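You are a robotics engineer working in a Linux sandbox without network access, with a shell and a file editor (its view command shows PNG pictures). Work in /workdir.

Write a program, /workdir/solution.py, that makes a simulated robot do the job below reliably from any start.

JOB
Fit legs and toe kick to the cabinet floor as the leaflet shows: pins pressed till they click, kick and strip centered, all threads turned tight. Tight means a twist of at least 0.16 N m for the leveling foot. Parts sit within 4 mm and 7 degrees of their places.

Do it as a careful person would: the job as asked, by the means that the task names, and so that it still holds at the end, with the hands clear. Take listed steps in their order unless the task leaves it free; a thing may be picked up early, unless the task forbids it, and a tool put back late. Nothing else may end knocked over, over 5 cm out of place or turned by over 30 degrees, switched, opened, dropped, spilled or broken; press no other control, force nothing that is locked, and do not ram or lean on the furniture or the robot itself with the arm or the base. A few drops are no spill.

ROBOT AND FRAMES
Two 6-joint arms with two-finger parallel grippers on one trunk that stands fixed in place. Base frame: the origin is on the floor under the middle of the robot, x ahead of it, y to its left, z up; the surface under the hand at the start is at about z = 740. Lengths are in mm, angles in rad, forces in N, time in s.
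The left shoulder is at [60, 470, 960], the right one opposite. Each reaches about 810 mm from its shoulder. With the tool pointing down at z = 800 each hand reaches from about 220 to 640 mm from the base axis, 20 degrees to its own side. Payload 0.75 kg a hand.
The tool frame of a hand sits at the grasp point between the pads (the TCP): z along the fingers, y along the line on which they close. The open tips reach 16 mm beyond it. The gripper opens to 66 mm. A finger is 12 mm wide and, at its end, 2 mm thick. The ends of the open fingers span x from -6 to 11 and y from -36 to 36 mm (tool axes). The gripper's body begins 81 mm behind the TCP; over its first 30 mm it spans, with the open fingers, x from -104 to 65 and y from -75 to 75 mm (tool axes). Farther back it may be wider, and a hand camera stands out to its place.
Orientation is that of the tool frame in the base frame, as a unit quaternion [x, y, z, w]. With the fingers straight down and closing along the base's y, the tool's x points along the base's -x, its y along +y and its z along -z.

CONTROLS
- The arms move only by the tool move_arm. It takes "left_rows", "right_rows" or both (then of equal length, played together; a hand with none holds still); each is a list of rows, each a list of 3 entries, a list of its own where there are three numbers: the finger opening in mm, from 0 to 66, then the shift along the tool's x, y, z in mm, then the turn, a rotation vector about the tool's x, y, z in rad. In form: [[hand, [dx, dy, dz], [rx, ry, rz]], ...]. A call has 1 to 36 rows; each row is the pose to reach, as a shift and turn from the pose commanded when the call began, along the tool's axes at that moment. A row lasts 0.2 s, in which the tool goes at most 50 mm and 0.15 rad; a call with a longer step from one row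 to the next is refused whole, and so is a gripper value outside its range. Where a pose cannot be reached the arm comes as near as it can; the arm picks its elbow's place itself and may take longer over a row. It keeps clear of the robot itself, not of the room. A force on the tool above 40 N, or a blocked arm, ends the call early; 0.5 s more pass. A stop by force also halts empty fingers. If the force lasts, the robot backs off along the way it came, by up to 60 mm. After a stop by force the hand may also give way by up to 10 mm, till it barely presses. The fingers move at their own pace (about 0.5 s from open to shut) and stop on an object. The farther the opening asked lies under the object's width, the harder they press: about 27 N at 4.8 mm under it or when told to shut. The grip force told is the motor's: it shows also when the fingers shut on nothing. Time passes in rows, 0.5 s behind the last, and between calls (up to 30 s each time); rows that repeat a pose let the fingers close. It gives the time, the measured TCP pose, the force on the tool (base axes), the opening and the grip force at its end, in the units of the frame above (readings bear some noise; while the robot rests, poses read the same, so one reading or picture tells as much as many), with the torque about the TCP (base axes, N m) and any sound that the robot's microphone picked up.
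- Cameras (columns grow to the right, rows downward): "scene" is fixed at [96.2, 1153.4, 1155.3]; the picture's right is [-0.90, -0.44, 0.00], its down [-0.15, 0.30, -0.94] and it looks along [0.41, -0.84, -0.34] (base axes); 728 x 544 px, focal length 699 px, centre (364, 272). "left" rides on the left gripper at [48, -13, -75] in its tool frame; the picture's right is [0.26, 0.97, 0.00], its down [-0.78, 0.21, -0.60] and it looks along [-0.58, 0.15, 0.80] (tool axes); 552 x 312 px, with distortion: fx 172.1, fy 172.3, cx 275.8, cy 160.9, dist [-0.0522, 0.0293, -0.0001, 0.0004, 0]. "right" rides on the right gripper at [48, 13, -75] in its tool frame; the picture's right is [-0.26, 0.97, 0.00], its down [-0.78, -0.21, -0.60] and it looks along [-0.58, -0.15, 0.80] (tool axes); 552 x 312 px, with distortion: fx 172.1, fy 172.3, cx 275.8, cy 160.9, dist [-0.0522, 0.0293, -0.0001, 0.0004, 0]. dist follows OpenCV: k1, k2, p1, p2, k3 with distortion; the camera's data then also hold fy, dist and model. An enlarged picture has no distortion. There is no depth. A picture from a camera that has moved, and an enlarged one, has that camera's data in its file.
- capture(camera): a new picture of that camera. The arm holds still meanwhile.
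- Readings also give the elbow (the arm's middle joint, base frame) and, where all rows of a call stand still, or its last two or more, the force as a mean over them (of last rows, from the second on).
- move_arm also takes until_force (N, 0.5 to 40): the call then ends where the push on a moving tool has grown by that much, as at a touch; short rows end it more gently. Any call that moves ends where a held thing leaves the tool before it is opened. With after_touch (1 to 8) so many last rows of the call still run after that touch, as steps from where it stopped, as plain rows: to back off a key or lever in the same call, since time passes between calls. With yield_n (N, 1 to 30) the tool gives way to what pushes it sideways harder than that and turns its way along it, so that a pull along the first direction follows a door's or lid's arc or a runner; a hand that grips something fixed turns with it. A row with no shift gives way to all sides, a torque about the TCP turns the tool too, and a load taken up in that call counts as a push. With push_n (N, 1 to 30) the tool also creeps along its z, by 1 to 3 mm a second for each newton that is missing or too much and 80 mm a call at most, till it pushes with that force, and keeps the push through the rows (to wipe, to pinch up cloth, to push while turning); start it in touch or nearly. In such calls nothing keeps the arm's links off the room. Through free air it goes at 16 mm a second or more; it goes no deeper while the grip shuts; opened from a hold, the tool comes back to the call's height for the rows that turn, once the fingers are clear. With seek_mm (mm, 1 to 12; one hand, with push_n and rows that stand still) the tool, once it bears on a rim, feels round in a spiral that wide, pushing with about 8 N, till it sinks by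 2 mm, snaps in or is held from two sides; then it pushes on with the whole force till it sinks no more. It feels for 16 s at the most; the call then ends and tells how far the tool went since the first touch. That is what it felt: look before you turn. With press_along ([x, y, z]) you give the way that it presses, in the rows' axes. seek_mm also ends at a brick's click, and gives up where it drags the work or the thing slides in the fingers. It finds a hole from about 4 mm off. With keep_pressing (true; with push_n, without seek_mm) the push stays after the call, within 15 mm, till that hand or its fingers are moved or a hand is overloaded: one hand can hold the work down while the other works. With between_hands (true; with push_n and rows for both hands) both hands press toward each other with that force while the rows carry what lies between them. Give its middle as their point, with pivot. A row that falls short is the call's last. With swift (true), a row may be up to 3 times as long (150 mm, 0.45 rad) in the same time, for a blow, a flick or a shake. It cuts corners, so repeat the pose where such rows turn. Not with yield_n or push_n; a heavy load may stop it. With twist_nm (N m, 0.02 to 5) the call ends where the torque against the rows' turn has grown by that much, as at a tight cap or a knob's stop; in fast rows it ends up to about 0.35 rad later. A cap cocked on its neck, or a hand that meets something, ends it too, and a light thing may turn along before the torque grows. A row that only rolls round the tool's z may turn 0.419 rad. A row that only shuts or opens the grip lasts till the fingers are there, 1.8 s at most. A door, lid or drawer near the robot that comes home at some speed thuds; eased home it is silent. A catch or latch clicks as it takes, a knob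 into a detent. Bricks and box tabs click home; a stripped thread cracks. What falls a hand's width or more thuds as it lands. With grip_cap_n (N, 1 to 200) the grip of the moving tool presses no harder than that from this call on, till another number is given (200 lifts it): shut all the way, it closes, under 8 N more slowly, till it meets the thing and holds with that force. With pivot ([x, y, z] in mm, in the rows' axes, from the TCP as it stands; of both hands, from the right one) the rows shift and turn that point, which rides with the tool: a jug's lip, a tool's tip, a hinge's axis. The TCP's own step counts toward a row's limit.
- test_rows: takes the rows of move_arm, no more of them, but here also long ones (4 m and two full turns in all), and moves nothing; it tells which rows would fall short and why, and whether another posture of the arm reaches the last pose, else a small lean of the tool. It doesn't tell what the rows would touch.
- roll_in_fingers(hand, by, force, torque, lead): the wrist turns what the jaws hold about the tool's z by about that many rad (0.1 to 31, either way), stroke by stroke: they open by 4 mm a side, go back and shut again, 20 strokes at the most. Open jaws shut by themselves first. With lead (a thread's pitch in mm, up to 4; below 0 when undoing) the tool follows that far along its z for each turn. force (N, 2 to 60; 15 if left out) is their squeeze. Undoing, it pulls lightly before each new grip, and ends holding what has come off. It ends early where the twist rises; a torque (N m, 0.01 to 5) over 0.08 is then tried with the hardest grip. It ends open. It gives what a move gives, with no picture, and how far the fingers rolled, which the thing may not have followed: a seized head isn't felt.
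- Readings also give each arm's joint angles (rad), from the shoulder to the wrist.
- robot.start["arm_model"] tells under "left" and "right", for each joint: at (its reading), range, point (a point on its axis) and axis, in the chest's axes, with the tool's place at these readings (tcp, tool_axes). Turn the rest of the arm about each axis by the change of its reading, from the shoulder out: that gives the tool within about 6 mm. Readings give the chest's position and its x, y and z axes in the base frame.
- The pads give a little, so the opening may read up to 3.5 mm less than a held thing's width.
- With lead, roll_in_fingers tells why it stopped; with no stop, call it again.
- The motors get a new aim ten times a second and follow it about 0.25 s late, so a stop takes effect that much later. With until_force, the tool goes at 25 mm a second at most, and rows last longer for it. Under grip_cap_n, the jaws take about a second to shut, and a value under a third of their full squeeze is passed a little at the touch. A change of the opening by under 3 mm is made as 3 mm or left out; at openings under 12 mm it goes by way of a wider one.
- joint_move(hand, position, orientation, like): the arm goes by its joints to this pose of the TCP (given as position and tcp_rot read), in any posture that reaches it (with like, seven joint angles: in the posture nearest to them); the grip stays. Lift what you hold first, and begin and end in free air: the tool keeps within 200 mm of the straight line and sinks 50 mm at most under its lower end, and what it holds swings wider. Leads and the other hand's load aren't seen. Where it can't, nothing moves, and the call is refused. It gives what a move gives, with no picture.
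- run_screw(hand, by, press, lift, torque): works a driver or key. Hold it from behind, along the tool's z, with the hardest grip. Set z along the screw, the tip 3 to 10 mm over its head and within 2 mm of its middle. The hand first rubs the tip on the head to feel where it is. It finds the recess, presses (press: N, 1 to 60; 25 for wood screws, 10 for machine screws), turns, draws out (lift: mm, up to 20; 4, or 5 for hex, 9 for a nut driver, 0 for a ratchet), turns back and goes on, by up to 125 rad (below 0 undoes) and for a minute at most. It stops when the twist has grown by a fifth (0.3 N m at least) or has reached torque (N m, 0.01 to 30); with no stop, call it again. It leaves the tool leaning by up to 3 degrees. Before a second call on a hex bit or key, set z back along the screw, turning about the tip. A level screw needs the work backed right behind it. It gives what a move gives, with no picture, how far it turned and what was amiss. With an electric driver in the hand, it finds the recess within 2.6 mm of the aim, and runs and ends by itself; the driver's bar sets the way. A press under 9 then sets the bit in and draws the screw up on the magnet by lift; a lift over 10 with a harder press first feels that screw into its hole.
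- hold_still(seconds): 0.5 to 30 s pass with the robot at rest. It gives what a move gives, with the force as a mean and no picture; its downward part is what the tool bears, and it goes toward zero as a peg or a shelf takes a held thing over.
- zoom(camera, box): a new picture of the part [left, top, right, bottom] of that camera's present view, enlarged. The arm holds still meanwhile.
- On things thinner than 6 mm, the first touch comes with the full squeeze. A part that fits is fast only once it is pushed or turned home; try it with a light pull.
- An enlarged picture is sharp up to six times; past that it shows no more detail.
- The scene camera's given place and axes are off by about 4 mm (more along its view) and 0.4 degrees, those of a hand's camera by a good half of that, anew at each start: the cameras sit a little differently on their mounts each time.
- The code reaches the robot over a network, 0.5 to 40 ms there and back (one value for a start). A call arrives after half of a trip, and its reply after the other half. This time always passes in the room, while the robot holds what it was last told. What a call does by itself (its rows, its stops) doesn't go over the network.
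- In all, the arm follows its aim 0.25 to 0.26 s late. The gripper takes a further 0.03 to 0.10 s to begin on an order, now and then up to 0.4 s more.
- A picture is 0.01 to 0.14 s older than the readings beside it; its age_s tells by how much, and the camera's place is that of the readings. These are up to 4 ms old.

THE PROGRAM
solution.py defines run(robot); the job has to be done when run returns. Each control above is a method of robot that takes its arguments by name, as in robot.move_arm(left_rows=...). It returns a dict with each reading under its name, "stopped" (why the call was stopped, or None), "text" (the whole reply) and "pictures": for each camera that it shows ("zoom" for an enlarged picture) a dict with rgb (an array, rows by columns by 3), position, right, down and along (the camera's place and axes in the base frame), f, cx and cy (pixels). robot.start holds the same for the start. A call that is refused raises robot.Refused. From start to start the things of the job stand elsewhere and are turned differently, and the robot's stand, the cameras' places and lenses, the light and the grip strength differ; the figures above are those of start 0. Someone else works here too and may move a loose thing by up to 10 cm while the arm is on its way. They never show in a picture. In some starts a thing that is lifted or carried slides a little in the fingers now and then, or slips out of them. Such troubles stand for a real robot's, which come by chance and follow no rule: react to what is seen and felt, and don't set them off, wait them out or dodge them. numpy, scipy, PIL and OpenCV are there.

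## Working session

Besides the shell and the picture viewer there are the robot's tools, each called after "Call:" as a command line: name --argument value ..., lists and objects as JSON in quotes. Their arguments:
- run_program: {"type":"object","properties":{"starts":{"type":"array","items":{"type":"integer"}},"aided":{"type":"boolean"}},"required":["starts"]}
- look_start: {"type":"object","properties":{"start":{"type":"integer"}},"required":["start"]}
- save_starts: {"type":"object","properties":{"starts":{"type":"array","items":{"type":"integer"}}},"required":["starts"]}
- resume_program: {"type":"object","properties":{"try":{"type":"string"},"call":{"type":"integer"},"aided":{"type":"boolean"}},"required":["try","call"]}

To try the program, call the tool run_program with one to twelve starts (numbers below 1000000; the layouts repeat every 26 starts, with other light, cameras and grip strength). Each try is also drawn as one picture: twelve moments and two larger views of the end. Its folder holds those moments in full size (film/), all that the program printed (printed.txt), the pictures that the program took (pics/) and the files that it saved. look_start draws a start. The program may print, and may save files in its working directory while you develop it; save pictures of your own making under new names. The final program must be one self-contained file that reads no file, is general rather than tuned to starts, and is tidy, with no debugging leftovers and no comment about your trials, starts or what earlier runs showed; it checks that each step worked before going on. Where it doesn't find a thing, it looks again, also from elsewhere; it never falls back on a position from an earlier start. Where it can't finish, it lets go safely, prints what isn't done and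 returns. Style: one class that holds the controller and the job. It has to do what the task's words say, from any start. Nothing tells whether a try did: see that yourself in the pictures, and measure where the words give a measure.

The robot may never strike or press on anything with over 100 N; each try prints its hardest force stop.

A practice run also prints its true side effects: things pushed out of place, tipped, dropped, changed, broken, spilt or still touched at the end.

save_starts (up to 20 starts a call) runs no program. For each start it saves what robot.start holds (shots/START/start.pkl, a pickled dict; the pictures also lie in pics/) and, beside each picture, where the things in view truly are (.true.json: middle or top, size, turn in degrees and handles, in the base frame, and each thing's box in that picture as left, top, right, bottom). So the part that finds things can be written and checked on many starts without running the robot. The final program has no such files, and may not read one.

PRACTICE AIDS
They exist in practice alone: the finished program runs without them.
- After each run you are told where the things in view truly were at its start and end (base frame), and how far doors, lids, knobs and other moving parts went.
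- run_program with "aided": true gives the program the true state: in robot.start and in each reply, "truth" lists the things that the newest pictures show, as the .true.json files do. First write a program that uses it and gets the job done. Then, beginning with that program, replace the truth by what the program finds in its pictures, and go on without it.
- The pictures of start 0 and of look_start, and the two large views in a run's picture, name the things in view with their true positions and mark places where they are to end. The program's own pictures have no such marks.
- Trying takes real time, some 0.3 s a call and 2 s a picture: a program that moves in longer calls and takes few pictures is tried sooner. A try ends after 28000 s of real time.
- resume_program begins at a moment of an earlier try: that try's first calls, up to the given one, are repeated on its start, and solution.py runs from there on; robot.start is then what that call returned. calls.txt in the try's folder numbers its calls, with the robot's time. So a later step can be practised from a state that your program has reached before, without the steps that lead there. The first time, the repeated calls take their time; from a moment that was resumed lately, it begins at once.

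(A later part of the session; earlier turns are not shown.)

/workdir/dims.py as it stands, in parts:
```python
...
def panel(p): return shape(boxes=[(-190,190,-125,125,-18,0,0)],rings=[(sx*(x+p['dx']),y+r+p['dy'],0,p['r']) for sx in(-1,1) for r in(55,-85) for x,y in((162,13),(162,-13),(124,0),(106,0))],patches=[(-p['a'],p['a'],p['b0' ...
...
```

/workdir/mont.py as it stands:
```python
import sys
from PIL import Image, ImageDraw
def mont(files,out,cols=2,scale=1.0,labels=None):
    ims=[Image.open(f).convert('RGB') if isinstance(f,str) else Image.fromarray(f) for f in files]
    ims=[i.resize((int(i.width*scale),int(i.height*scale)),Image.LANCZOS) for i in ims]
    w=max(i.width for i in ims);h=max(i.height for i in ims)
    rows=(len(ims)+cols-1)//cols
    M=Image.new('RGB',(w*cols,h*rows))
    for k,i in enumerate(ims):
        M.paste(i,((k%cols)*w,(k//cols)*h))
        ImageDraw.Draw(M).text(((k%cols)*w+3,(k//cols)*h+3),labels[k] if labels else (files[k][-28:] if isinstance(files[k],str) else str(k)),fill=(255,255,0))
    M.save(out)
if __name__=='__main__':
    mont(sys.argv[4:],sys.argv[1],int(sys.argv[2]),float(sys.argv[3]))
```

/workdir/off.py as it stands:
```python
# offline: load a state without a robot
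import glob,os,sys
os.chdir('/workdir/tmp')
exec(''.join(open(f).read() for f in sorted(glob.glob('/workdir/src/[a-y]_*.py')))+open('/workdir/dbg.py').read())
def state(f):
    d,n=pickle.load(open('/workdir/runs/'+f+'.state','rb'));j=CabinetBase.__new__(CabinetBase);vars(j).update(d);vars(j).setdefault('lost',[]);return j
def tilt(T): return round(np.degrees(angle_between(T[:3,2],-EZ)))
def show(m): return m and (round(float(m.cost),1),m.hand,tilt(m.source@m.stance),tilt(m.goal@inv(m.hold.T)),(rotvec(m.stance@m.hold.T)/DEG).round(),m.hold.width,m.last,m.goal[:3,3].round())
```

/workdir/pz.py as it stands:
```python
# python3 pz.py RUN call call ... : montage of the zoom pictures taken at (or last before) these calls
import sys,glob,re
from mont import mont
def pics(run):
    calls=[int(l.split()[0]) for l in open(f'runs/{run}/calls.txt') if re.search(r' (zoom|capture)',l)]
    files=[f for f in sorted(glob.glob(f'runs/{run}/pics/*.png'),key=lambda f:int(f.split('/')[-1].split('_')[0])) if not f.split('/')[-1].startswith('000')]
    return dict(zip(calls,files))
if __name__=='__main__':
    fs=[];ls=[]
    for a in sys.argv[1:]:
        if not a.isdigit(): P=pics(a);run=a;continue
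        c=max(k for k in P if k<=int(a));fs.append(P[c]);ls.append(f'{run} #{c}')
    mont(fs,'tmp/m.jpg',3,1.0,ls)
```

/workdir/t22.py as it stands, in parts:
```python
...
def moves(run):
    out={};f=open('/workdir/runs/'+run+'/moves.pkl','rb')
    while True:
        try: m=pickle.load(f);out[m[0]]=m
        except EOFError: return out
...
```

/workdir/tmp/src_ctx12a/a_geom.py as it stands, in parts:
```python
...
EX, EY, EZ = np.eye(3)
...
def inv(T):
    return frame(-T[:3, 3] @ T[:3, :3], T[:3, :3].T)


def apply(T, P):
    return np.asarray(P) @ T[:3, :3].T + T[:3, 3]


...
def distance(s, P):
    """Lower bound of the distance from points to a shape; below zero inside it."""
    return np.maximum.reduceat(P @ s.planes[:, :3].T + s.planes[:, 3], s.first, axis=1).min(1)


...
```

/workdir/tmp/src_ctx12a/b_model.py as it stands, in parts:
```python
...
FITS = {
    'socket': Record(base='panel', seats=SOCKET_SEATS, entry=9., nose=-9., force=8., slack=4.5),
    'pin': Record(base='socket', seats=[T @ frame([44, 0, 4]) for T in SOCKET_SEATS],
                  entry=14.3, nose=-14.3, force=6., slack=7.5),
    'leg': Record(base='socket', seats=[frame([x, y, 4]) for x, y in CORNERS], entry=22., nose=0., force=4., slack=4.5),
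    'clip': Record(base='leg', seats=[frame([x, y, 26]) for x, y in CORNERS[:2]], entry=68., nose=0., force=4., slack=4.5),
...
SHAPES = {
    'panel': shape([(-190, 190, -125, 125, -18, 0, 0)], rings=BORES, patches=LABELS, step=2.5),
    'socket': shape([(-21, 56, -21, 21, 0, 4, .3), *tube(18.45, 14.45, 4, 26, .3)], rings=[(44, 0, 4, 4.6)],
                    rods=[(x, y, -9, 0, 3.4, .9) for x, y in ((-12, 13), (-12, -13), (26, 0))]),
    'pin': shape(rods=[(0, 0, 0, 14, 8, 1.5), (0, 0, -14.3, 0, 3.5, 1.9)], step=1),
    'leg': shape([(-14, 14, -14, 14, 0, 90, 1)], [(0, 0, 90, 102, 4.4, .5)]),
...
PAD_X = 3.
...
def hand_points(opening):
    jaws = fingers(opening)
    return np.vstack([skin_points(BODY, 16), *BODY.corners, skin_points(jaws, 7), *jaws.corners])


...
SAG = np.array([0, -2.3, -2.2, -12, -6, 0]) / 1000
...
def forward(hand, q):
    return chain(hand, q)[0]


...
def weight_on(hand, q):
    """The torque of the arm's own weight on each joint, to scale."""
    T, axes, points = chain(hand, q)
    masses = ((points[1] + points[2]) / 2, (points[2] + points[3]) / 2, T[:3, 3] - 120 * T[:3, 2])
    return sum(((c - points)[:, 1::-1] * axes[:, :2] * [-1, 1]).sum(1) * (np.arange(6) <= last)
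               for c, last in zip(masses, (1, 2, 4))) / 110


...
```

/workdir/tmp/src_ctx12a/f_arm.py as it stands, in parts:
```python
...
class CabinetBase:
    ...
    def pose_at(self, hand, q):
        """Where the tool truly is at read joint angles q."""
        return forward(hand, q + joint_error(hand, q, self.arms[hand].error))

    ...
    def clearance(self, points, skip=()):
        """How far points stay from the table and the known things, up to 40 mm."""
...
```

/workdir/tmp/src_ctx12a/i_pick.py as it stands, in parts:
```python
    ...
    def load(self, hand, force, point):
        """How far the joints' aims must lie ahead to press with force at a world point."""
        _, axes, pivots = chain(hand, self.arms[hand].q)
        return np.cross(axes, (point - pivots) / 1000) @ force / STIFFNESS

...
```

View /workdir/runs/045_start40/film.png

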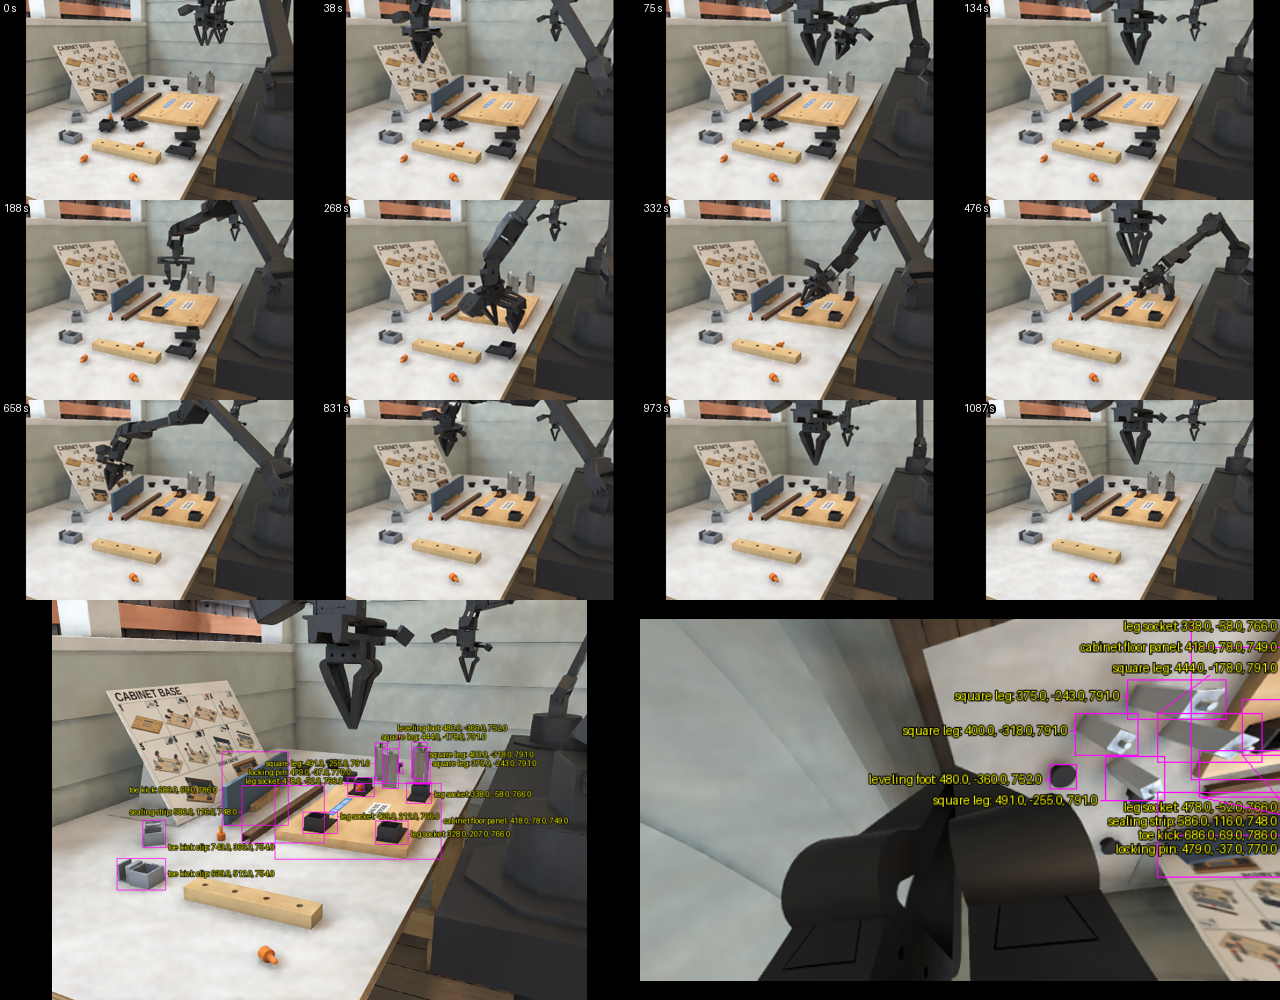

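```bash
cd /workdir; awk '/STEP pin 1/{f=1} f' runs/045_start40/log.txt | grep -v "^\[.*fit pin.*XXX" | cut -c1-190 | head -95; ls runs/045_start40/ov | awk '$0>="0225" && $0<"0330"' | tr '\n' ' '
```

```text
[1279 #213] STEP pin 1
[1293 #213] PICK pin [421. 455. 748.] left cost 11.06 last False tilt 0 0 swing [ 0.  0. -0.] w 16.0 to [475.  75. 766.]
[1336 #216]   fit pin 0.79 105 [-0.2 -0.7 -1.9 -1.3  0.3  0.4] sd [0 2 4 5 7 3]
[1345 #219] settle [0.6 1.  1.9] trim [-4. -0. -1.  3.  2. -7.]
[1353 #222]   fit pin 0.8 53 [-0.3  0.3 -0.4  0.   0.8  0.2] sd [2 1 4 8 8 4]
[1398 #228] PICK pin [474.  77. 766.] right cost 7.92 last True tilt 50 40 swing [-0. -0. -0.] w 16.0 to [471. -30. 762.]
[1420 #232]   fit pin 0.77 88 [-0.1  0.2  0.2  0.  -0.2 -0.1] sd [3 1 2 7 4 4]
[1435 #235] settle [ 0.9 -0.3  0.9] trim [-2.  5. -1. -1. -0.  4.]
[1452 #238]   fit pin 0.76 34 [-0.3 -0.4 -1.  -0.1 -1.9 -0.1] sd [3 2 5 8 9 8]
[1487 #242]   fit pin 0.82 32 [-0.3 -0.   0.5 -0.1  0.6 -0. ] sd [ 6  3  9  8 16  8]
[1495 #244] settle [-0.  -0.4  2. ] trim [-3. -4.  1.  7.  0. -8.]
[1496 #245]   fit socket 0.76 194 [-1.  -0.3  0.6 -0.1  0.  -0.1] sd [ 7 22  6  1  2  1]
[1497 #245]   fit pin 0.86 42 [-0.1 -0.1  1.4  0.   0.   0. ] sd [2 6 2 3 3 4]
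[1528 #248]   peck False [0. 0.] [-0.2 -4.3  8.6]
[1552 #251]   peck False [-0.3  0.5] [1.4 1.9 6.8]
[1584 #254]   peck False [-0.3 -0.5] [0.6 1.4 6.1]
[1616 #257]   peck False [ 0.6 -0. ] [0.8 1.3 6.5]
[1630 #260]   fit pin 0.81 31 [-0.3  0.1 -0.1  0.   0.1 -0. ] sd [ 7  3 10  8 17  8]
[1645 #263] settle [ 2.  -0.2  1.1] trim [-1.  2. -4.  5.  0. -8.]
[1677 #266]   peck False [0. 0.] [ 1.4 -3.9  7.9]
[1704 #269]   peck False [-1.2  0.1] [1.4 2.2 3.9]
[1734 #272]   peck False [ 0.6 -1.1] [-0.4 -1.3  4.7]
[1759 #275]   peck False [0.6 1. ] [1.6 1.9 2.5]
[1771 #278]   fit pin 0.81 31 [ 0.1  0.1 -0.2  0.   0.  -0. ] sd [ 6  3  9  8 17  8]
[1787 #281] settle [ 1.3 -2.5  0.1] trim [-3.  3. -8.  5.  4. -9.]
[1789 #282]   fit socket 0.78 201 [-0.9 -0.6  0.4 -0.1  0.1 -0.1] sd [ 7 21  6  1  1  1]
[1789 #282]   fit pin 0.76 43 [0.1 0.  0.4 0.1 0.2 0. ] sd [2 6 2 3 3 4]
[1822 #285]   peck False [-0.  0.] [-1.3 -4.   6.5]
[1848 #288]   peck False [-1.  -1.5] [-0.5 -0.8  7.5]
[1874 #291]   peck False [ 1.8 -0.2] [ 0.7 -3.   9.2]
[1899 #294]   peck False [-0.7  1.6] [0.3 2.7 1. ]
[1912 #297]   fit pin 0.79 31 [-0.5 -0.   0.4  0.  -0.3  0. ] sd [ 6  3  9  8 16  8]
[1925 #300] settle [ 2.5  1.1 -1.1] trim [ -1.   8. -12.   6.   6.  -5.]
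[1954 #303]   peck False [-0.  0.] [ 2.3 -2.7  4.2]
[1984 #306]   peck False [ 0.9 -2.2] [-1.9 -3.7  6.7]
[2011 #309]   peck False [1.5 1.9] [0.3 1.1 3.1]
[2044 #312]   peck False [-2.4  0.3] [2.  3.6 6.8]
[2044 #312] TROUBLE RuntimeError('the pin did not go in') enter:1892 < insert:2250
[2044 #312] RECOVER [('left', 30.4, False), ('right', 14.4, True)]
[2049 #313] ASIDE pin
[2066 #314] TEXT move_arm stopped in row 7 (right hand): the force on the tool changed by as much as was asked; the commanded pose now lies on the row's line, as far along as the tool got
[2091 #317] PICK pin [467. -26. 776.] right cost 1.54 last True tilt 12 10 swing [0. 0. 0.] w 16.0 to [471. -30. 762.]
[2102 #321]   fit pin 0.1 87 [-0.5  6.6 -1.3  0.1  0.1  0.4] sd [ 2  5  8  6  6 49]
[2102 #321] DOUBT pin [467.5 -25.5 776.3]
[2113 #325] STATE sweep0325
[2113 #325] follow_panel [413.1  73.9 758. ]
[2120 #327]   fit panel 0.95 499 [-0.9 -1.7  0.2 -0.1 -0.  -0.5] sd [1 2 2 1 2 1]
[2120 #327]   fit panel 0.95 499 [-0.9 -1.7  0.2 -0.1 -0.  -0.5] sd [1 2 2 1 2 1]
[2120 #327]   fit panel 0.92 514 [-0.9 -1.7  0.2 -0.1  0.   2.5] sd [1 2 2 1 2 1]
[2120 #327]   fit panel 0.9 528 [-0.9 -1.7  0.3 -0.1  0.  -3.5] sd [1 2 2 1 2 1]
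[2120 #327]   -> [412.2  72.2 758. ] -88.71
[2121 #327] SEARCH 0.0 0.0
[2145 #335] STATE sweep0335
[2146 #335] follow_panel [412.2  72.2 758. ]
[2152 #337]   fit panel 0.95 515 [-0.1  0.4 -0.1 -0.   0.   0. ] sd [1 2 2 1 2 1]
[2152 #337]   fit panel 0.95 515 [-0.1  0.4 -0.1 -0.   0.   0. ] sd [1 2 2 1 2 1]
[2152 #337]   fit panel 0.92 533 [-0.1  0.4 -0.  -0.   0.   3. ] sd [1 2 2 1 2 1]
[2152 #337]   fit panel 0.92 539 [-0.1  0.4  0.1 -0.   0.1 -3. ] sd [1 2 2 1 2 1]
[2152 #337]   -> [412.1  72.6 758. ] -88.67
[2153 #337] SEARCH 0.0 0.0
[2208 #359] STATE sweep0359
[2209 #359] follow_panel [412.1  72.6 758. ]
[2218 #361]   fit panel 0.95 507 [-0.1 -0.3 -0.  -0.1  0.  -0. ] sd [1 2 2 1 2 1]
[2218 #361]   fit panel 0.95 507 [-0.1 -0.3 -0.  -0.1  0.  -0. ] sd [1 2 2 1 2 1]
[2218 #361]   fit panel 0.92 525 [-0.1 -0.3  0.  -0.1  0.   3. ] sd [1 2 2 1 2 1]
[2218 #361]   fit panel 0.91 531 [-0.2 -0.3  0.2 -0.   0.1 -3. ] sd [1 2 2 1 2 1]
[2218 #361]   -> [411.9  72.3 758. ] -88.7
[2220 #361] SEARCH 0.0 0.0
[2302 #390] STATE sweep0390
[2304 #390] follow_panel [411.9  72.3 758. ]
[2313 #392]   fit panel 0.93 498 [ 0.   0.4  0.1 -0.   0.  -0. ] sd [1 2 2 1 2 1]
[2313 #392]   fit panel 0.93 498 [ 0.   0.4  0.1 -0.   0.  -0. ] sd [1 2 2 1 2 1]
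[2314 #392]   fit panel 0.91 514 [ 0.   0.4  0.1 -0.   0.   3. ] sd [1 2 2 1 2 1]
[2314 #392]   fit panel 0.93 500 [ 0.   0.4  0.1 -0.   0.  -3. ] sd [1 2 2 1 2 1]
[2314 #392]   -> [411.9  72.7 758. ] -88.72
[2317 #392] SEARCH 0.0 0.0
[2317 #392] TROUBLE RuntimeError('a pin was not found') rediscover:1433 < loose:1407 < bring:2190 < insert:2248
[2317 #392] RECOVER [('left', 0.0, False), ('right', 0.0, False)]
[2343 #397] STATE sweep0397
[2343 #397] follow_panel [411.9  72.7 758. ]
[2352 #399]   fit panel 0.95 499 [ 0.1 -0.3  0.3 -0.1 -0.   0.1] sd [1 2 2 1 2 1]
[2352 #399]   fit panel 0.95 499 [ 0.1 -0.3  0.3 -0.1 -0.   0.1] sd [1 2 2 1 2 1]
[2352 #399]   fit panel 0.91 523 [ 0.1 -0.3  0.4 -0.1  0.  -2.9] sd [1 2 2 1 2 1]
[2352 #399]   fit panel 0.92 514 [ 0.1 -0.3  0.3 -0.1 -0.   3.1] sd [1 2 2 1 2 1]
[2352 #399]   -> [412.1  72.4 758. ] -88.61
[2353 #399] SEARCH 0.0 0.0
[2375 #407] STATE sweep0407
[2377 #407] follow_panel [412.1  72.4 758. ]
[2386 #409]   fit panel 0.95 516 [ 0.1  0.3  0.1 -0.  -0.1 -0.1] sd [1 2 2 1 2 1]
[2386 #409]   fit panel 0.95 516 [ 0.1  0.3  0.1 -0.  -0.1 -0.1] sd [1 2 2 1 2 1]
[2386 #409]   fit panel 0.92 536 [ 0.1  0.3  0.1  0.  -0.1  2.9] sd [1 2 2 1 2 1]
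[2386 #409]   fit panel 0.92 542 [ 0.   0.3  0.3  0.   0.  -3.1] sd [1 2 2 1 2 1]
[2386 #409]   -> [412.1  72.7 758. ] -88.7
[2387 #409]   fit pin 0.7 44 [-1.5 -2.6  0.  -0.   0.  -0. ] sd [10 16 10  6  6 80]
[2387 #409]   fit pin 0.7 44 [-0.1 -0.1  0.2 -0.   0.  -0. ] sd [ 8 11 10  7  7  7]
0232_pin.jpg 0238_pin.jpg 0242_pin.jpg 0245_pin.jpg 0245_socket.jpg 0260_pin.jpg 0278_pin.jpg 0282_pin.jpg 0282_socket.jpg 0297_pin.jpg 0321_pin.jpg 0327_panel.jpg 
```

```bash
cd /workdir; python3 - <<'E'
from mont import mont
d='runs/045_start40/ov/'
mont([d+f for f in '0242_pin.jpg 0245_pin.jpg 0282_pin.jpg 0321_pin.jpg'.split()],'tmp/m.jpg',2,.9)
exec(open('/workdir/off.py').read())
np.set_printoptions(precision=2)
f=open('/workdir/runs/045_start40/moves.pkl','rb')
while True:
    try: n,h,P,q,F,Tq,ok,o=pickle.load(f)
    except EOFError: break
    if 243<=n<=262: print(n,h,len(P),'cmd',P[-1],'q-cmd',((q-P[-1])*1e3).round(),forward(h,q)[:3,3].round(1),'F',F.round(),Tq,ok)
E
sed -n 240,252p runs/045_start40/calls.txt
```

```text
243 right 3 cmd [ 1.04  0.91  1.08 -0.79  1.   -1.47] q-cmd [  1.  46. -10.   7.   9.  -2.] [463.7 -20.8 799.6] F [ 7. 13. -5.] [-0.12  0.09 -0.17] True
244 right 5 cmd [ 1.04  0.95  1.09 -0.8   0.98 -1.44] q-cmd [ 1. 13. -1. -0.  3.  7.] [463.1 -19.9 791.1] F [2. 2. 2.] [-0.21  0.07 -0.21] True
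246 right 8 cmd [ 1.04  0.96  1.09 -0.81  0.97 -1.44] q-cmd [-5.  8. -4.  3.  4. -8.] [466.1 -20.9 788. ] F [0. 1. 3.] [-0.17  0.07 -0.15] True
247 right 2 cmd [ 1.04  0.97  1.08 -0.81  0.96 -1.43] q-cmd [-1.  3.  3. -1.  8. -5.] [466.9 -20.2 787.7] F [-7. -9.  8.] [-0.14  0.05 -0.1 ] True
248 right 4 cmd [ 1.03  0.91  1.08 -0.8   0.98 -1.46] q-cmd [ 1. 44.  1. -2. -4.  6.] [467.5 -20.3 795.4] F [ 7. 10. -5.] [ 0.21 -0.04  0.12] True
249 right 6 cmd [ 1.04  0.96  1.09 -0.81  0.97 -1.43] q-cmd [-1. 10. -5.  7.  6. -5.] [462.2 -19.2 786.2] F [-1. -2.  3.] [-0.07 -0.05 -0.01] True
250 right 2 cmd [ 1.04  0.97  1.08 -0.81  0.96 -1.43] q-cmd [ 4.  6.  5.  5.  9. -4.] [461.8 -18.1 785.1] F [-5. -7.  4.] [-0.1   0.02 -0.17] True
251 right 4 cmd [ 1.04  0.92  1.08 -0.79  0.99 -1.45] q-cmd [-0. 42. -1.  2.  0.  2.] [461.4 -18.8 793.6] F [ 6. 10. -6.] [ 0.18 -0.06  0.17] True
252 right 7 cmd [ 1.04  0.96  1.1  -0.81  0.96 -1.43] q-cmd [-3.  2.  7.  2. -4.  2.] [463.3 -21.1 787.9] F [1. 3. 4.] [-0.09  0.09 -0.13] True
253 right 2 cmd [ 1.04  0.97  1.08 -0.81  0.96 -1.43] q-cmd [4. 7. 5. 0. 5. 0.] [462.6 -18.9 784.6] F [-5. -6.  5.] [0.04 0.03 0.01] True
254 right 4 cmd [ 1.04  0.91  1.09 -0.8   0.98 -1.45] q-cmd [ 1. 43. -2.  3.  3. -1.] [461.9 -19.6 792.9] F [ 6. 10. -5.] [ 0.15 -0.05  0.19] True
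255 right 7 cmd [ 1.04  0.96  1.09 -0.81  0.97 -1.43] q-cmd [-1.  4.  4.  2.  2.  2.] [463.  -20.1 787.7] F [0. 2. 2.] [-0.12  0.08 -0.1 ] True
256 right 2 cmd [ 1.04  0.97  1.08 -0.81  0.96 -1.43] q-cmd [ 4.  8.  3.  5. 10. -5.] [462.7 -18.6 784.4] F [ -6. -10.   6.] [-0.02  0.05 -0.07] True
257 right 3 cmd [ 1.04  0.92  1.08 -0.79  0.99 -1.45] q-cmd [ 0. 39.  6. -0. -5.  5.] [462.  -19.4 793.3] F [ 7. 10. -6.] [ 0.13 -0.05  0.19] True
258 right 4 cmd [ 1.12  0.92  0.96 -0.74  1.13 -1.49] q-cmd [-3. 35.  3.  6. -0. -8.] [427.9  13.3 827.8] F [-2. -3. -3.] [ 0.14 -0.09  0.13] True
259 right 4 cmd [ 1.13  0.96  0.97 -0.76  1.11 -1.47] q-cmd [ 0.  5. 11.  3.  1.  8.] [425.1  13.9 817.5] F [ 1. -1.  3.] [-0.12  0.07 -0.14] True
261 right 3 cmd [ 1.03  0.91  1.08 -0.79  1.   -1.47] q-cmd [-3. 35.  7.  5.  1.  2.] [465.6 -24.1 800.9] F [ 7. 14. -5.] [-0.11  0.06 -0.21] True
262 right 5 cmd [ 1.04  0.95  1.09 -0.81  0.97 -1.45] q-cmd [-5.  7. -3.  7.  5. -7.] [467.  -21.8 794.5] F [1. 2. 2.] [-0.13  0.11 -0.19] True
240 407.4 s move_arm
241 408.7 s move_arm
242 408.7 s zoom
243 410.0 s move_arm
244 411.5 s move_arm
245 411.6 s zoom
246 414.0 s move_arm
247 414.9 s move_arm
248 416.2 s move_arm
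249 417.9 s move_arm
250 418.9 s move_arm
251 420.2 s move_arm
252 422.1 s move_arm
```

View /workdir/tmp/m.jpg

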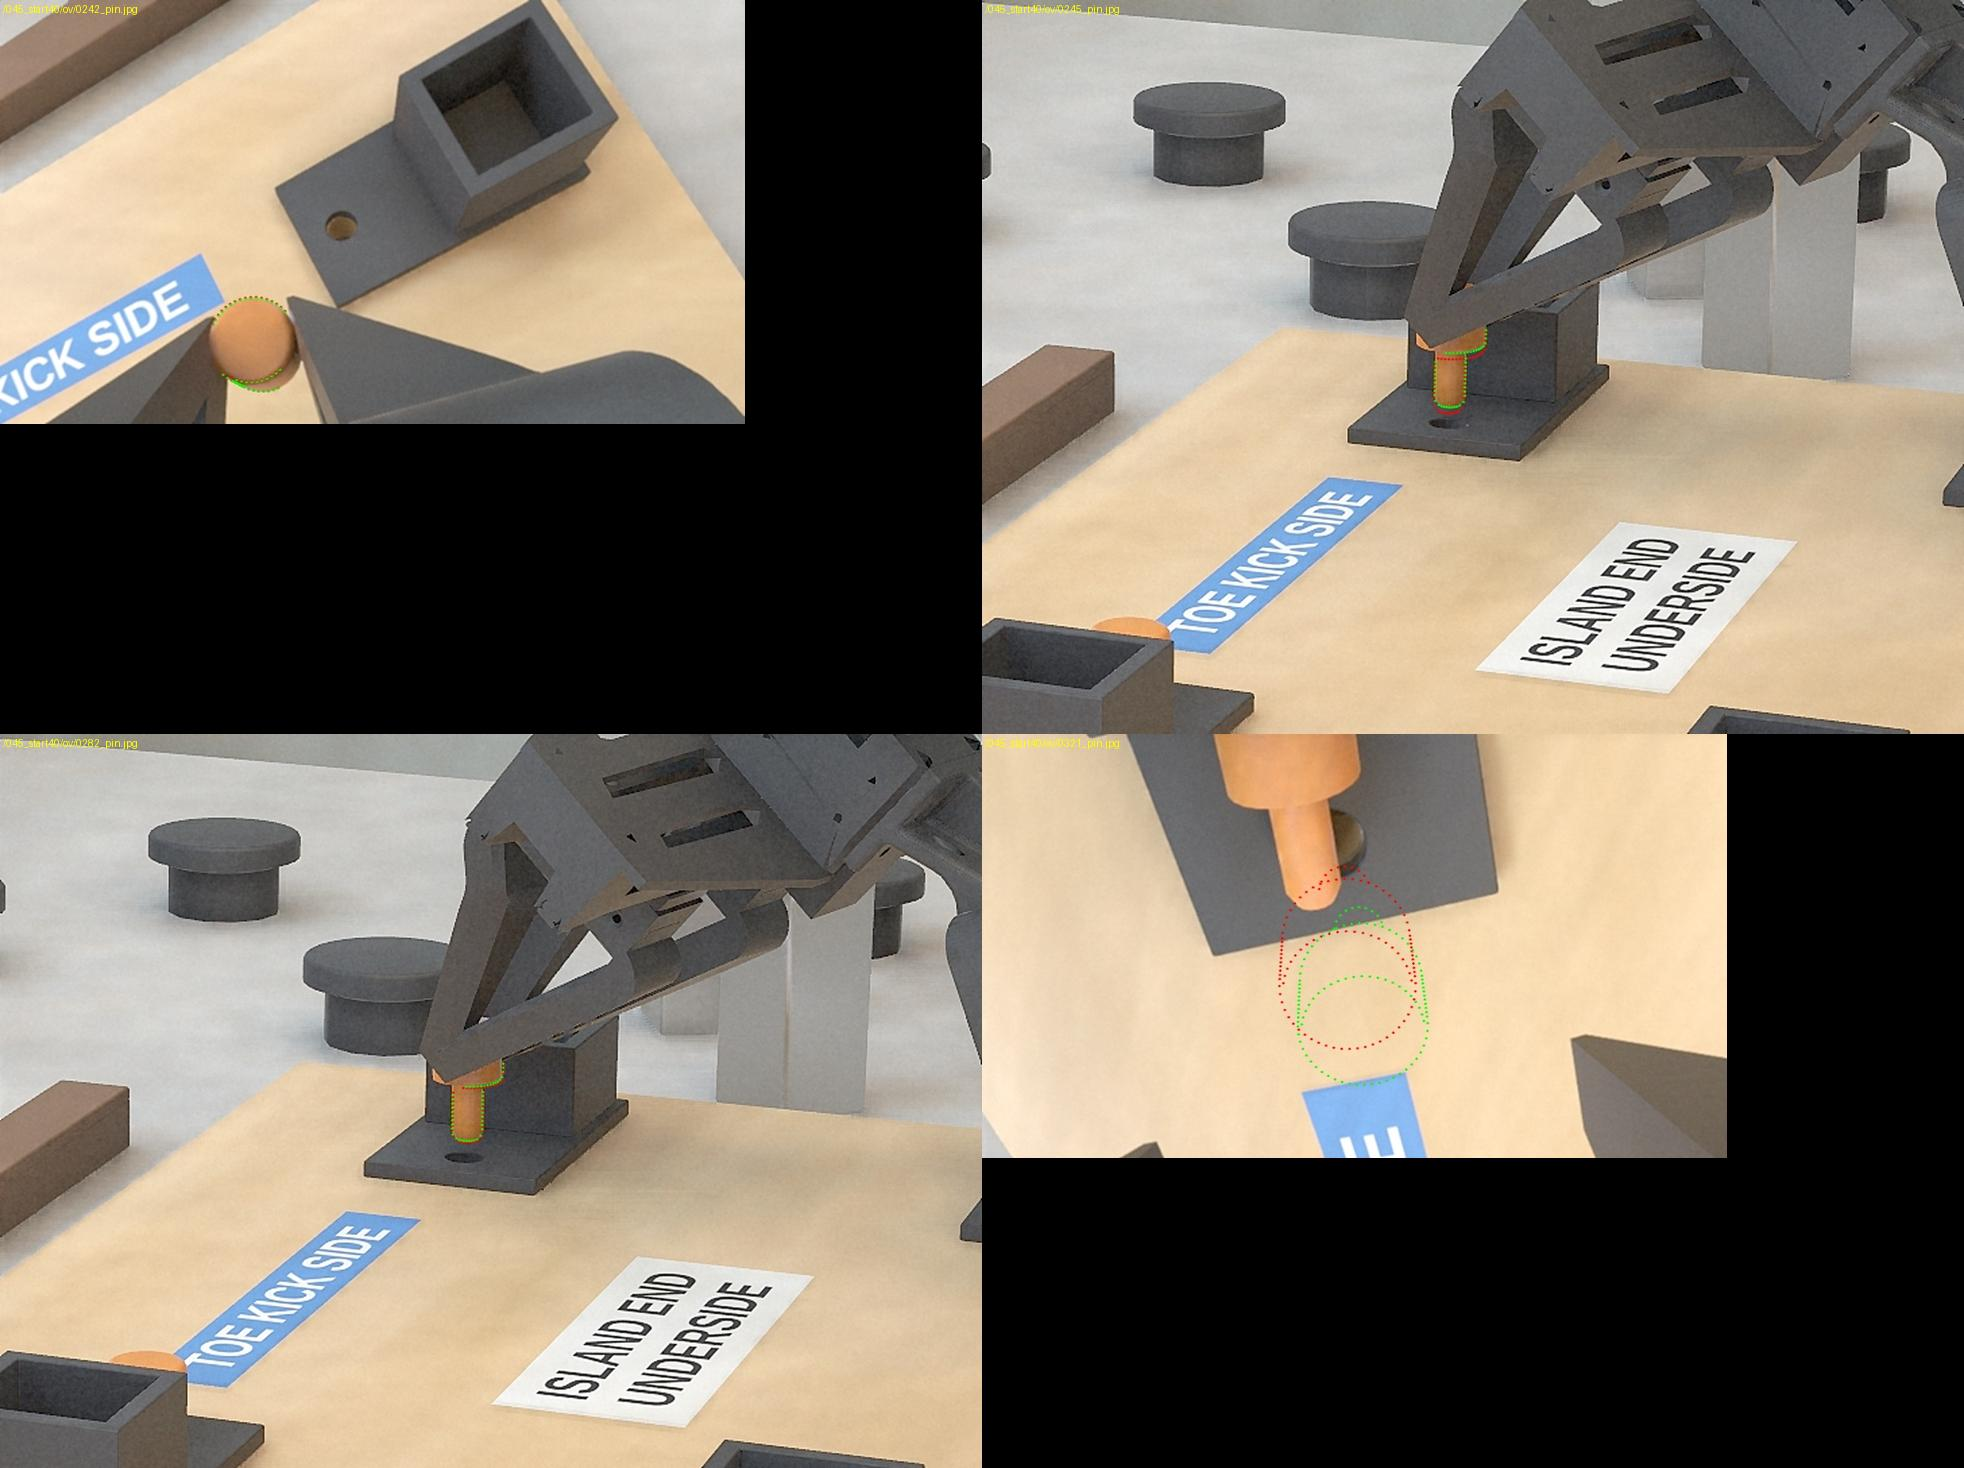

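```bash
cd /workdir; python3 - <<'E'
exec(open('/workdir/off.py').read())
np.set_printoptions(precision=1)
j=state('045_start40/pin0');a=j.arms['right']
seat=j.panel.T@FITS['pin'].seats[1];print(seat[:3,3])
f=open('/workdir/runs/045_start40/moves.pkl','rb');ref=None
while True:
    try: n,h,P,q,F,Tq,ok,o=pickle.load(f)
    except EOFError: break
    if 240<=n<=314:
        tip=np.array([PAD_X,0,12.])
        T=j.pose_at(h,q);C=j.pose_at(h,P[-1]-SAG*weight_on(h,q))
        p=apply(T,tip)-seat[:3,3]-EZ*21.3;c=apply(C,tip)-seat[:3,3]-EZ*21.3
        print(n,len(P),'at',p,'cmd',c,'dq',((q-P[-1]+SAG*weight_on(h,q))*1e3).round(),'F',F.round(),'clr %.0f'%j.clearance(apply(T,hand_points(16)),[t for t in j.things if t.kind=='pin']), 'legs %.0f'%min(distance(SHAPES['leg'],apply(inv(t.T)@T,hand_points(16))).min() for t in j.things if t.kind=='leg'))
print(weight_on(h,q))
E
```

```text
[471.3 -30.4 762. ]
240 5 at [-33.1  30.6  34.9] cmd [-33.7  34.4  44.5] dq [-2. 15.  5. -6. -2.  3.] F [ 2.  4. -5.] clr 40 legs 97
241 4 at [-34.4  35.1  30.4] cmd [-36.3  32.2  18.5] dq [ -1. -18.  -4.  -0.   2.  -0.] F [-0.  1.  2.] clr 40 legs 100
243 3 at [ 2.5 -0.8 11.6] cmd [ 2.6 -0.8 19.5] dq [  1.  23. -19.   2.   9.  -2.] F [ 7. 13. -5.] clr 13 legs 49
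244 5 at [2.1 0.3 3.3] cmd [-0.5 -3.1 -6.3] dq [  1. -11.  -9.  -5.   4.   7.] F [2. 2. 2.] clr 12 legs 49
246 8 at [ 5.  -0.6  0.1] cmd [ -0.5  -3.5 -13.2] dq [ -5. -16. -12.  -1.   4.  -8.] F [0. 1. 3.] clr 11 legs 48
247 2 at [ 5.9  0.1 -0.1] cmd [  2.2  -2.  -14.2] dq [ -1. -20.  -5.  -5.   9.  -5.] F [-7. -9.  8.] clr 12 legs 48
248 4 at [ 6.4 -0.1  7.5] cmd [ 6.6 -0.4 16.4] dq [ 1. 20. -7. -6. -4.  6.] F [ 7. 10. -5.] clr 13 legs 49
249 6 at [ 1.2  1.1 -1.7] cmd [ -2.1  -2.6 -13.1] dq [ -1. -13. -13.   2.   6.  -5.] F [-1. -2.  3.] clr 13 legs 50
250 2 at [ 0.8  2.2 -2.8] cmd [  0.5  -1.1 -14.2] dq [  4. -17.  -3.   0.   9.  -4.] F [-5. -7.  4.] clr 12 legs 51
251 4 at [0.3 1.4 5.6] cmd [ 0.1  2.  13.6] dq [-0. 19. -9. -3.  1.  2.] F [ 6. 10. -6.] clr 14 legs 51
252 7 at [ 2.3 -0.7 -0. ] cmd [ -1.7  -3.8 -13.1] dq [ -3. -21.  -1.  -3.  -4.   2.] F [1. 3. 4.] clr 11 legs 48
253 2 at [ 1.6  1.5 -3.2] cmd [  0.9  -2.4 -14.1] dq [  4. -16.  -3.  -4.   5.   0.] F [-5. -6.  5.] clr 12 legs 50
254 4 at [0.8 0.6 5. ] cmd [ 1.3  1.  13.1] dq [  1.  20. -11.  -2.   3.  -1.] F [ 6. 10. -5.] clr 14 legs 50
255 7 at [ 2.   0.2 -0.2] cmd [ -1.   -3.2 -13.1] dq [ -1. -19.  -5.  -3.   3.   2.] F [0. 2. 2.] clr 12 legs 49
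256 2 at [ 1.7  1.7 -3.5] cmd [  1.6  -1.8 -14.2] dq [  4. -15.  -6.   0.  10.  -5.] F [ -6. -10.   6.] clr 11 legs 50
257 3 at [0.9 0.8 5.3] cmd [ 1.2  1.3 12.9] dq [ 0. 15. -3. -5. -4.  5.] F [ 7. 10. -6.] clr 14 legs 50
258 4 at [-33.1  33.   39.8] cmd [-34.1  34.   45. ] dq [-3. 12. -6.  1. -0. -8.] F [-2. -3. -3.] clr 40 legs 97
259 4 at [-35.7  33.7  29.7] cmd [-36.6  31.9  19.1] dq [  0. -19.   3.  -2.   1.   8.] F [ 1. -1.  3.] clr 40 legs 99
261 3 at [ 4.4 -4.1 12.9] cmd [ 3.9 -1.3 19.6] dq [-3. 12. -1. -0.  1.  2.] F [ 7. 14. -5.] clr 12 legs 50
262 5 at [ 5.9 -1.6  6.5] cmd [ 0.8 -3.6 -6.4] dq [ -5. -17. -11.   2.   5.  -7.] F [1. 2. 2.] clr 12 legs 48
263 6 at [ 0.4 -1.2  3.1] cmd [-1.9 -3.5 -8.1] dq [ -1. -18.  -1.  -3.   3.   8.] F [0. 2. 2.] clr 12 legs 50
264 8 at [ 4.9 -0.7 -0.2] cmd [ -0.3  -3.8 -14.3] dq [ -5. -20.  -8.  -2.   1.  -1.] F [-2. -3.  6.] clr 11 legs 47
265 2 at [ 5.8  0.1 -0. ] cmd [  2.3  -2.4 -15.4] dq [  0. -22.  -3.  -9.   9.  -2.] F [-4. -6.  7.] clr 12 legs 48
266 4 at [6.1 0.1 7.1] cmd [ 6.5  0.8 15. ] dq [-0. 15. -2. -2. -5.  2.] F [ 4.  7. -6.] clr 13 legs 49
267 6 at [ 1.3 -1.3 -0.2] cmd [ -2.7  -4.1 -14.2] dq [ -2. -22.  -1.  -7.   0.   4.] F [1. 2. 4.] clr 11 legs 49
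268 2 at [ 1.2  1.3 -3.5] cmd [ -0.1  -2.7 -15.3] dq [  3. -17.  -5.  -2.   5. -10.] F [-4. -4.  5.] clr 11 legs 50
269 3 at [0.3 0.  3.1] cmd [ 0.5  1.5 11.3] dq [-0. 19. -9. -1.  5. -1.] F [ 4.  8. -6.] clr 12 legs 50
270 7 at [ 3.4 -2.4  0. ] cmd [ -1.1  -5.3 -14.2] dq [ -2. -19.  -8.  -5.   6.  -1.] F [1. 1. 4.] clr 10 legs 47
271 2 at [ 4.8  0.1 -0.2] cmd [  1.6  -3.9 -15.3] dq [  1. -24.   1. -10.  -0.   8.] F [-1. -0.  6.] clr 12 legs 47
272 4 at [ 3.6 -1.9  3.9] cmd [ 4.2  0.3 14.8] dq [ 0. 23. -7. -3.  4.  5.] F [ 6.  9. -5.] clr 11 legs 47
273 7 at [ 1.1  1.  -2.8] cmd [ -1.2  -3.2 -14.3] dq [  2. -15.  -8.  -5.   3.   4.] F [0. 2. 2.] clr 12 legs 50
274 2 at [ 1.4  1.4 -3.5] cmd [  1.5  -1.8 -15.3] dq [  5. -21.   5.  -7.   5.   4.] F [-3. -2.  5.] clr 11 legs 50
275 3 at [0.5 0.2 1.7] cmd [ 0.4  1.4 11.2] dq [ -1.  23. -12.  -0.   3.  -1.] F [ 6.  7. -6.] clr 12 legs 50
276 4 at [-31.9  34.1  41.2] cmd [-33.6  34.   44. ] dq [ -2.  14. -17.  -0.   8.  -8.] F [ 0.  0. -1.] clr 40 legs 97
277 4 at [-33.9  33.7  30.8] cmd [-36.1  31.9  18.1] dq [ -2. -23.   4.  -3.  -1.   3.] F [1. 2. 3.] clr 40 legs 98
279 3 at [ 3.8 -5.5  7.5] cmd [ 2.9 -0.5 17.4] dq [-6. 12.  9. -1. -8.  6.] F [ 7. 13. -4.] clr 9 legs 46
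280 5 at [ 2.3 -2.3  1.9] cmd [-0.2 -2.9 -8.4] dq [ -3. -23.  12.  -5.  -7.   9.] F [1. 2. 2.] clr 10 legs 49
281 7 at [1.2 1.7 3.8] cmd [-0.1 -1.7 -6.9] dq [  1. -17.  -1.  -2.   1.   7.] F [0. 1. 3.] clr 14 legs 52
283 8 at [ 5.8 -0.4 -0. ] cmd [  0.7  -3.9 -14.2] dq [ -4. -17. -14.   2.   6.  -8.] F [0. 2. 4.] clr 11 legs 48
284 2 at [ 6.8  0.7 -0.2] cmd [  3.3  -2.5 -15.3] dq [  0. -19. -11.  -4.  13. -10.] F [ -6. -10.   8.] clr 13 legs 50
285 4 at [ 6.3 -1.8  5. ] cmd [ 8.6  0.6 15.6] dq [ 1. 15.  6. -1. -4. -2.] F [ 2.  3. -5.] clr 12 legs 49
286 6 at [ 1.7 -2.4  0.1] cmd [ -2.1  -5.6 -14.1] dq [ -2. -21.  -4.  -4.   3.   3.] F [0. 1. 4.] clr 10 legs 50
287 2 at [ 2.9 -1.2 -0.1] cmd [  0.6  -4.1 -15.1] dq [  1. -25.   1.  -6.   6.  -4.] F [ -5. -10.   6.] clr 11 legs 49
288 4 at [ 2.9 -1.4  6.1] cmd [ 3.  -1.5 15.6] dq [  1.  18.  -1.  -9. -11.  12.] F [ 6. 11. -5.] clr 12 legs 49
289 7 at [ 4.2 -1.3 -0.3] cmd [  0.5  -4.2 -14.1] dq [ -1. -22.  -0.  -9.   0.   4.] F [0. 3. 6.] clr 11 legs 48
290 2 at [ 5.4  0.2 -0.2] cmd [  3.1  -2.7 -15.2] dq [  0. -25.  -0.  -2.   6.  -9.] F [ -7. -10.   8.] clr 12 legs 48
291 4 at [ 5.2 -0.1  7.8] cmd [ 5.2 -0.  15.5] dq [ 0. 17. -6. -4. -4.  4.] F [ 7. 11. -5.] clr 13 legs 48
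292 6 at [ 0.3  1.2 -2.5] cmd [ -2.2  -2.2 -14.1] dq [ -0. -23.   9. -10. -11.  15.] F [1. 3. 3.] clr 12 legs 52
293 2 at [ 1.   1.7 -4.3] cmd [  0.5  -0.7 -15.1] dq [  2. -23.  11.  -8.  -3.  -0.] F [ -7. -12.   6.] clr 11 legs 52
294 3 at [-0.4 -0.3 -0.4] cmd [ 0.6  1.6 11.2] dq [ 0. 23. -7. -1.  1.  1.] F [ 3.  6. -6.] clr 12 legs 52
295 4 at [-34.   29.6  31.7] cmd [-33.7  34.2  44. ] dq [-2. 14. 15. -6. -8.  5.] F [ 1.  1. -5.] clr 40 legs 96
296 4 at [-34.7  35.9  30.2] cmd [-36.3  32.   18. ] dq [  1. -16.  -8.  -1.   2.  -2.] F [0. 2. 2.] clr 40 legs 100
298 3 at [ 0.8 -2.6  9.7] cmd [ 0.7 -2.2 18.2] dq [ -0.  26. -23.   7.  13.  -7.] F [ 7. 13. -5.] clr 12 legs 48
299 5 at [ 2.6 -1.7  4.1] cmd [-2.4 -4.6 -7.5] dq [ -4. -16.  -6.  -5.  -3.  -1.] F [2. 2. 2.] clr 11 legs 46
300 7 at [-2.3 -1.9  5.3] cmd [-4.4 -3.8 -7.4] dq [ -1. -26.   8.  -3.  -3.   4.] F [1. 2. 3.] clr 12 legs 50
301 8 at [ 2.3  1.5 -0.4] cmd [ -2.6  -3.1 -15.5] dq [ -2. -18. -13.  -5.   4.  -1.] F [0. 2. 4.] clr 13 legs 49
302 2 at [ 3.1  2.4 -0.3] cmd [  0.   -1.6 -16.6] dq [  1. -22.  -7.  -5.  10. -10.] F [-7. -9.  9.] clr 14 legs 49
303 4 at [2.7 1.9 3.4] cmd [ 3.9  3.  13.3] dq [ 1. 21. -8.  2.  2. -6.] F [ 4.  8. -6.] clr 14 legs 49
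304 6 at [ 3.8 -2.5 -0.3] cmd [ -2.9  -6.4 -15.4] dq [ -5. -16. -18.  -1.   6.  -6.] F [0. 2. 5.] clr 9 legs 45
305 2 at [ 4.2 -1.5 -0.4] cmd [ -0.2  -4.9 -16.5] dq [ -1. -24.  -3.  -9.   3.  -5.] F [ -6. -10.  10.] clr 10 legs 46
306 4 at [ 3.7 -2.5  5.9] cmd [ 3.8 -2.  13.3] dq [ 0. 15. -3. -5. -4.  4.] F [ 7. 11. -6.] clr 11 legs 46
307 7 at [ 1.  -0.8 -0.1] cmd [ -3.7  -2.5 -15.4] dq [ -4. -28.   7. -10.  -4.   6.] F [1. 2. 6.] clr 11 legs 48
308 2 at [ 0.6  1.4 -3.7] cmd [ -1.   -1.  -16.4] dq [  0. -24.   7.  -4.  -0.  -5.] F [ -6. -10.   7.] clr 11 legs 50
309 3 at [-1.2 -0.5  2.3] cmd [-1.2  0.6  9.9] dq [-0. 14.  2. -9. -7. 10.] F [ 7. 12. -5.] clr 12 legs 50
310 7 at [-3.6 -0.1 -0.4] cmd [ -7.3  -3.1 -15.3] dq [ -2. -27.   6.  -9.  -6.   8.] F [0. 2. 6.] clr 12 legs 52
311 2 at [-2.4  1.2 -0.5] cmd [ -4.7  -1.6 -16.4] dq [  0. -31.  10.  -8.  -2.   3.] F [-8. -9. 10.] clr 13 legs 52
312 4 at [-3.7  0.9  6. ] cmd [-3.9  1.5 13.2] dq [-1. 15. -4. -3. -5. -2.] F [ 5.  9. -6.] clr 14 legs 53
313 3 at [-3.9  0.9 34.3] cmd [-4.4  1.7 42.8] dq [-1. 15.  0. -6. -8.  7.] F [ 6. 11. -5.] clr 27 legs 65
314 29 at [-2.   4.2 -0.2] cmd [  -7.2   -3.5 -246.1] dq [   2. -707.  579.   54.   72. -105.] F [2. 2. 1.] clr 14 legs 54
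[ 0.   3.   4.1 -0.   0.   0. ]
```

```bash
cd /workdir; awk '/#39[0-9]\]|#4[0-4][0-9]\]/' runs/045_start28/log.txt | awk '!/#42[5-9]\]|#43[01]\]/ || !/fit/' | cut -c1-200 | head -50; grep -E "^(40[0-9]|41[0-9]) " runs/045_start28/replies.txt | cut -c1-250; python3 pz.py 045_start28 397 401 404 421 437 441
```

```text
[2481 #393]   fit leg 0.71 107 [-0.5 -0.3 -0.7 -0.2  0.4 -0.1] sd [7 7 7 4 4 5]
[2481 #393] DONE leg 0 clock 664.6
[2481 #393] STATE leg0
[2481 #393] STEP leg 1
[2482 #393] PICK leg [ 565. -151.  791.] right cost 0.31 last True tilt 10 10 swing [-0. -0.  0.] w 28.0 to [471. -43. 762.]
[2505 #397]   fit leg 0.67 138 [ 0.5  0.8 -1.3  0.2  0.1 -0.5] sd [3 3 6 2 2 5]
[2510 #398] settle [ 1.2 -0.4  0.5] trim [-0.  1.  4.  2. -1. -2.]
[2520 #401]   fit leg 0.71 141 [ 0.5 -0.7 -0.6  0.1  0.8 -0.2] sd [1 1 3 2 2 4]
[2542 #404] TROUBLE RuntimeError('the leg has left the fingers') measure_held:1729 < sight_held:1751 < sight_target:1819 < aim:1835 < enter:1879 < insert:2250
[2542 #404] RECOVER [('left', 38.1, False), ('right', 8.5, True)]
[2542 #404] ASIDE leg
[2561 #407] TEXT move_arm stopped in row 7 (right hand): the force on the tool passed its limit at 40 N (the readings are from after the stop); the commanded pose is now the measured one
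[2561 #407] TROUBLE RuntimeError('the right hand met something') slide_to:1628 < put_down:1958 < lay_aside:1973
[2561 #407] RECOVER [('left', 38.1, False), ('right', 8.5, True)]
[2561 #407] ASIDE leg
[2579 #411] TEXT move_arm stopped in row 5 (right hand): the force on the tool passed its limit at 40 N (the readings are from after the stop); the commanded pose is now the measured one
[2579 #411] TROUBLE RuntimeError('the right hand met something') slide_to:1628 < put_down:1958 < lay_aside:1973
[2579 #411] RECOVER [('left', 38.1, False), ('right', 8.5, True)]
[2579 #411] ASIDE leg
[2613 #418] PICK leg [ 527. -126.  791.] right cost 0.31 last True tilt 10 10 swing [ 0. -0. -0.] w 28.0 to [471. -43. 762.]
[2621 #421]   fit leg 0.08 199 [ 4.7  2.6  1.1  0.4 -0.1 -4. ] sd [ 4  5  7  3  4 12]
[2621 #421] DOUBT leg [ 526.9 -126.   791. ]
[2629 #425] STATE sweep0425
[2638 #425] follow_panel [415.2 106.3 758. ]
[2661 #427]   -> [416.  105.5 758. ] -89.5
[2786 #431] SEARCH 0.66 131.04 [ 474.2 -118.6  752. ] [-1. -0. -0.]
[2786 #431] rediscover leg [ 474.2 -118.6  752. ]
[2791 #431] PICK leg [ 474. -119.  752.] right cost 14.42 last False tilt 10 10 swing [-0.  0. -0.] w 28.0 to [387. -74. 772.]
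[2827 #434]   fit leg 0.6 93 [ 0.1  0.6 -0.3 -0.   0.3 -0.7] sd [ 8  3 12  6  6  2]
[2827 #434]   fit leg 0.61 93 [ 0.2  1.3  1.1  0.2  1.9 -1.1] sd [ 9  5 16 14 10  3]
[2841 #436] settle [-0.9  0.2 -1.1] trim [-0.  5.  5.  2. -9.  3.]
[2853 #439]   fit leg 0.79 111 [-1.5 -2.8  1.9  0.9 -2.2 -1.4] sd [7 2 5 4 6 3]
[2888 #445] PICK leg [400. -26. 772.] left cost 7.37 last True tilt 50 40 swing [-0.  0.  0.] w 28.0 to [472. -44. 762.]
[2909 #449]   fit leg 0.77 172 [-4.3 -1.7 -1.3  0.1  0.2 -0. ] sd [2 2 2 2 3 1]
400 move_arm {} 677.5 None 
402 move_arm {} 681.6 None 
403 move_arm {} 682.9 None 
405 move_arm {} 685.6 None 
406 move_arm {} 686.8 None 
407 move_arm {} 688.5 stopped in row 7 (right hand): the force on the tool passed its limit at 40 N (the readings are from after the stop); the commanded pose is now the measured one stopped in row 7 (right hand): the force on the tool passed its lim
408 joint_move {'hand': 'right', 'position': [505.22839809687173, -126.88555702356001, 838.8707760757441], 'like': [0.6348149132980938, 0.7212955176457185, 0.0, 1.2073130473611835, 0.09602218799419873, 0.9984062503467539, -0.4071606532181833], 'orien
409 move_arm {} 691.4 None 
410 move_arm {} 692.5 None 
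411 move_arm {} 694.0 stopped in row 5 (right hand): the force on the tool passed its limit at 40 N (the readings are from after the stop); the commanded pose is now the measured one stopped in row 5 (right hand): the force on the tool passed its lim
412 joint_move {'hand': 'right', 'position': [503.5232882645585, -132.76879722893838, 825.7308549197311], 'like': [0.6439818975265326, 0.7112019473500681, 0.0, 1.2265567602728973, 0.029979785507409745, 0.9782412407631108, -0.08897547542220997], 'orie
413 move_arm {} 697.6 None 
414 move_arm {} 698.8 None 
415 move_arm {} 700.5 None 
416 move_arm {} 701.8 None 
417 move_arm {} 702.8 None 
418 move_arm {} 704.5 None 
419 move_arm {} 705.7 None 
```

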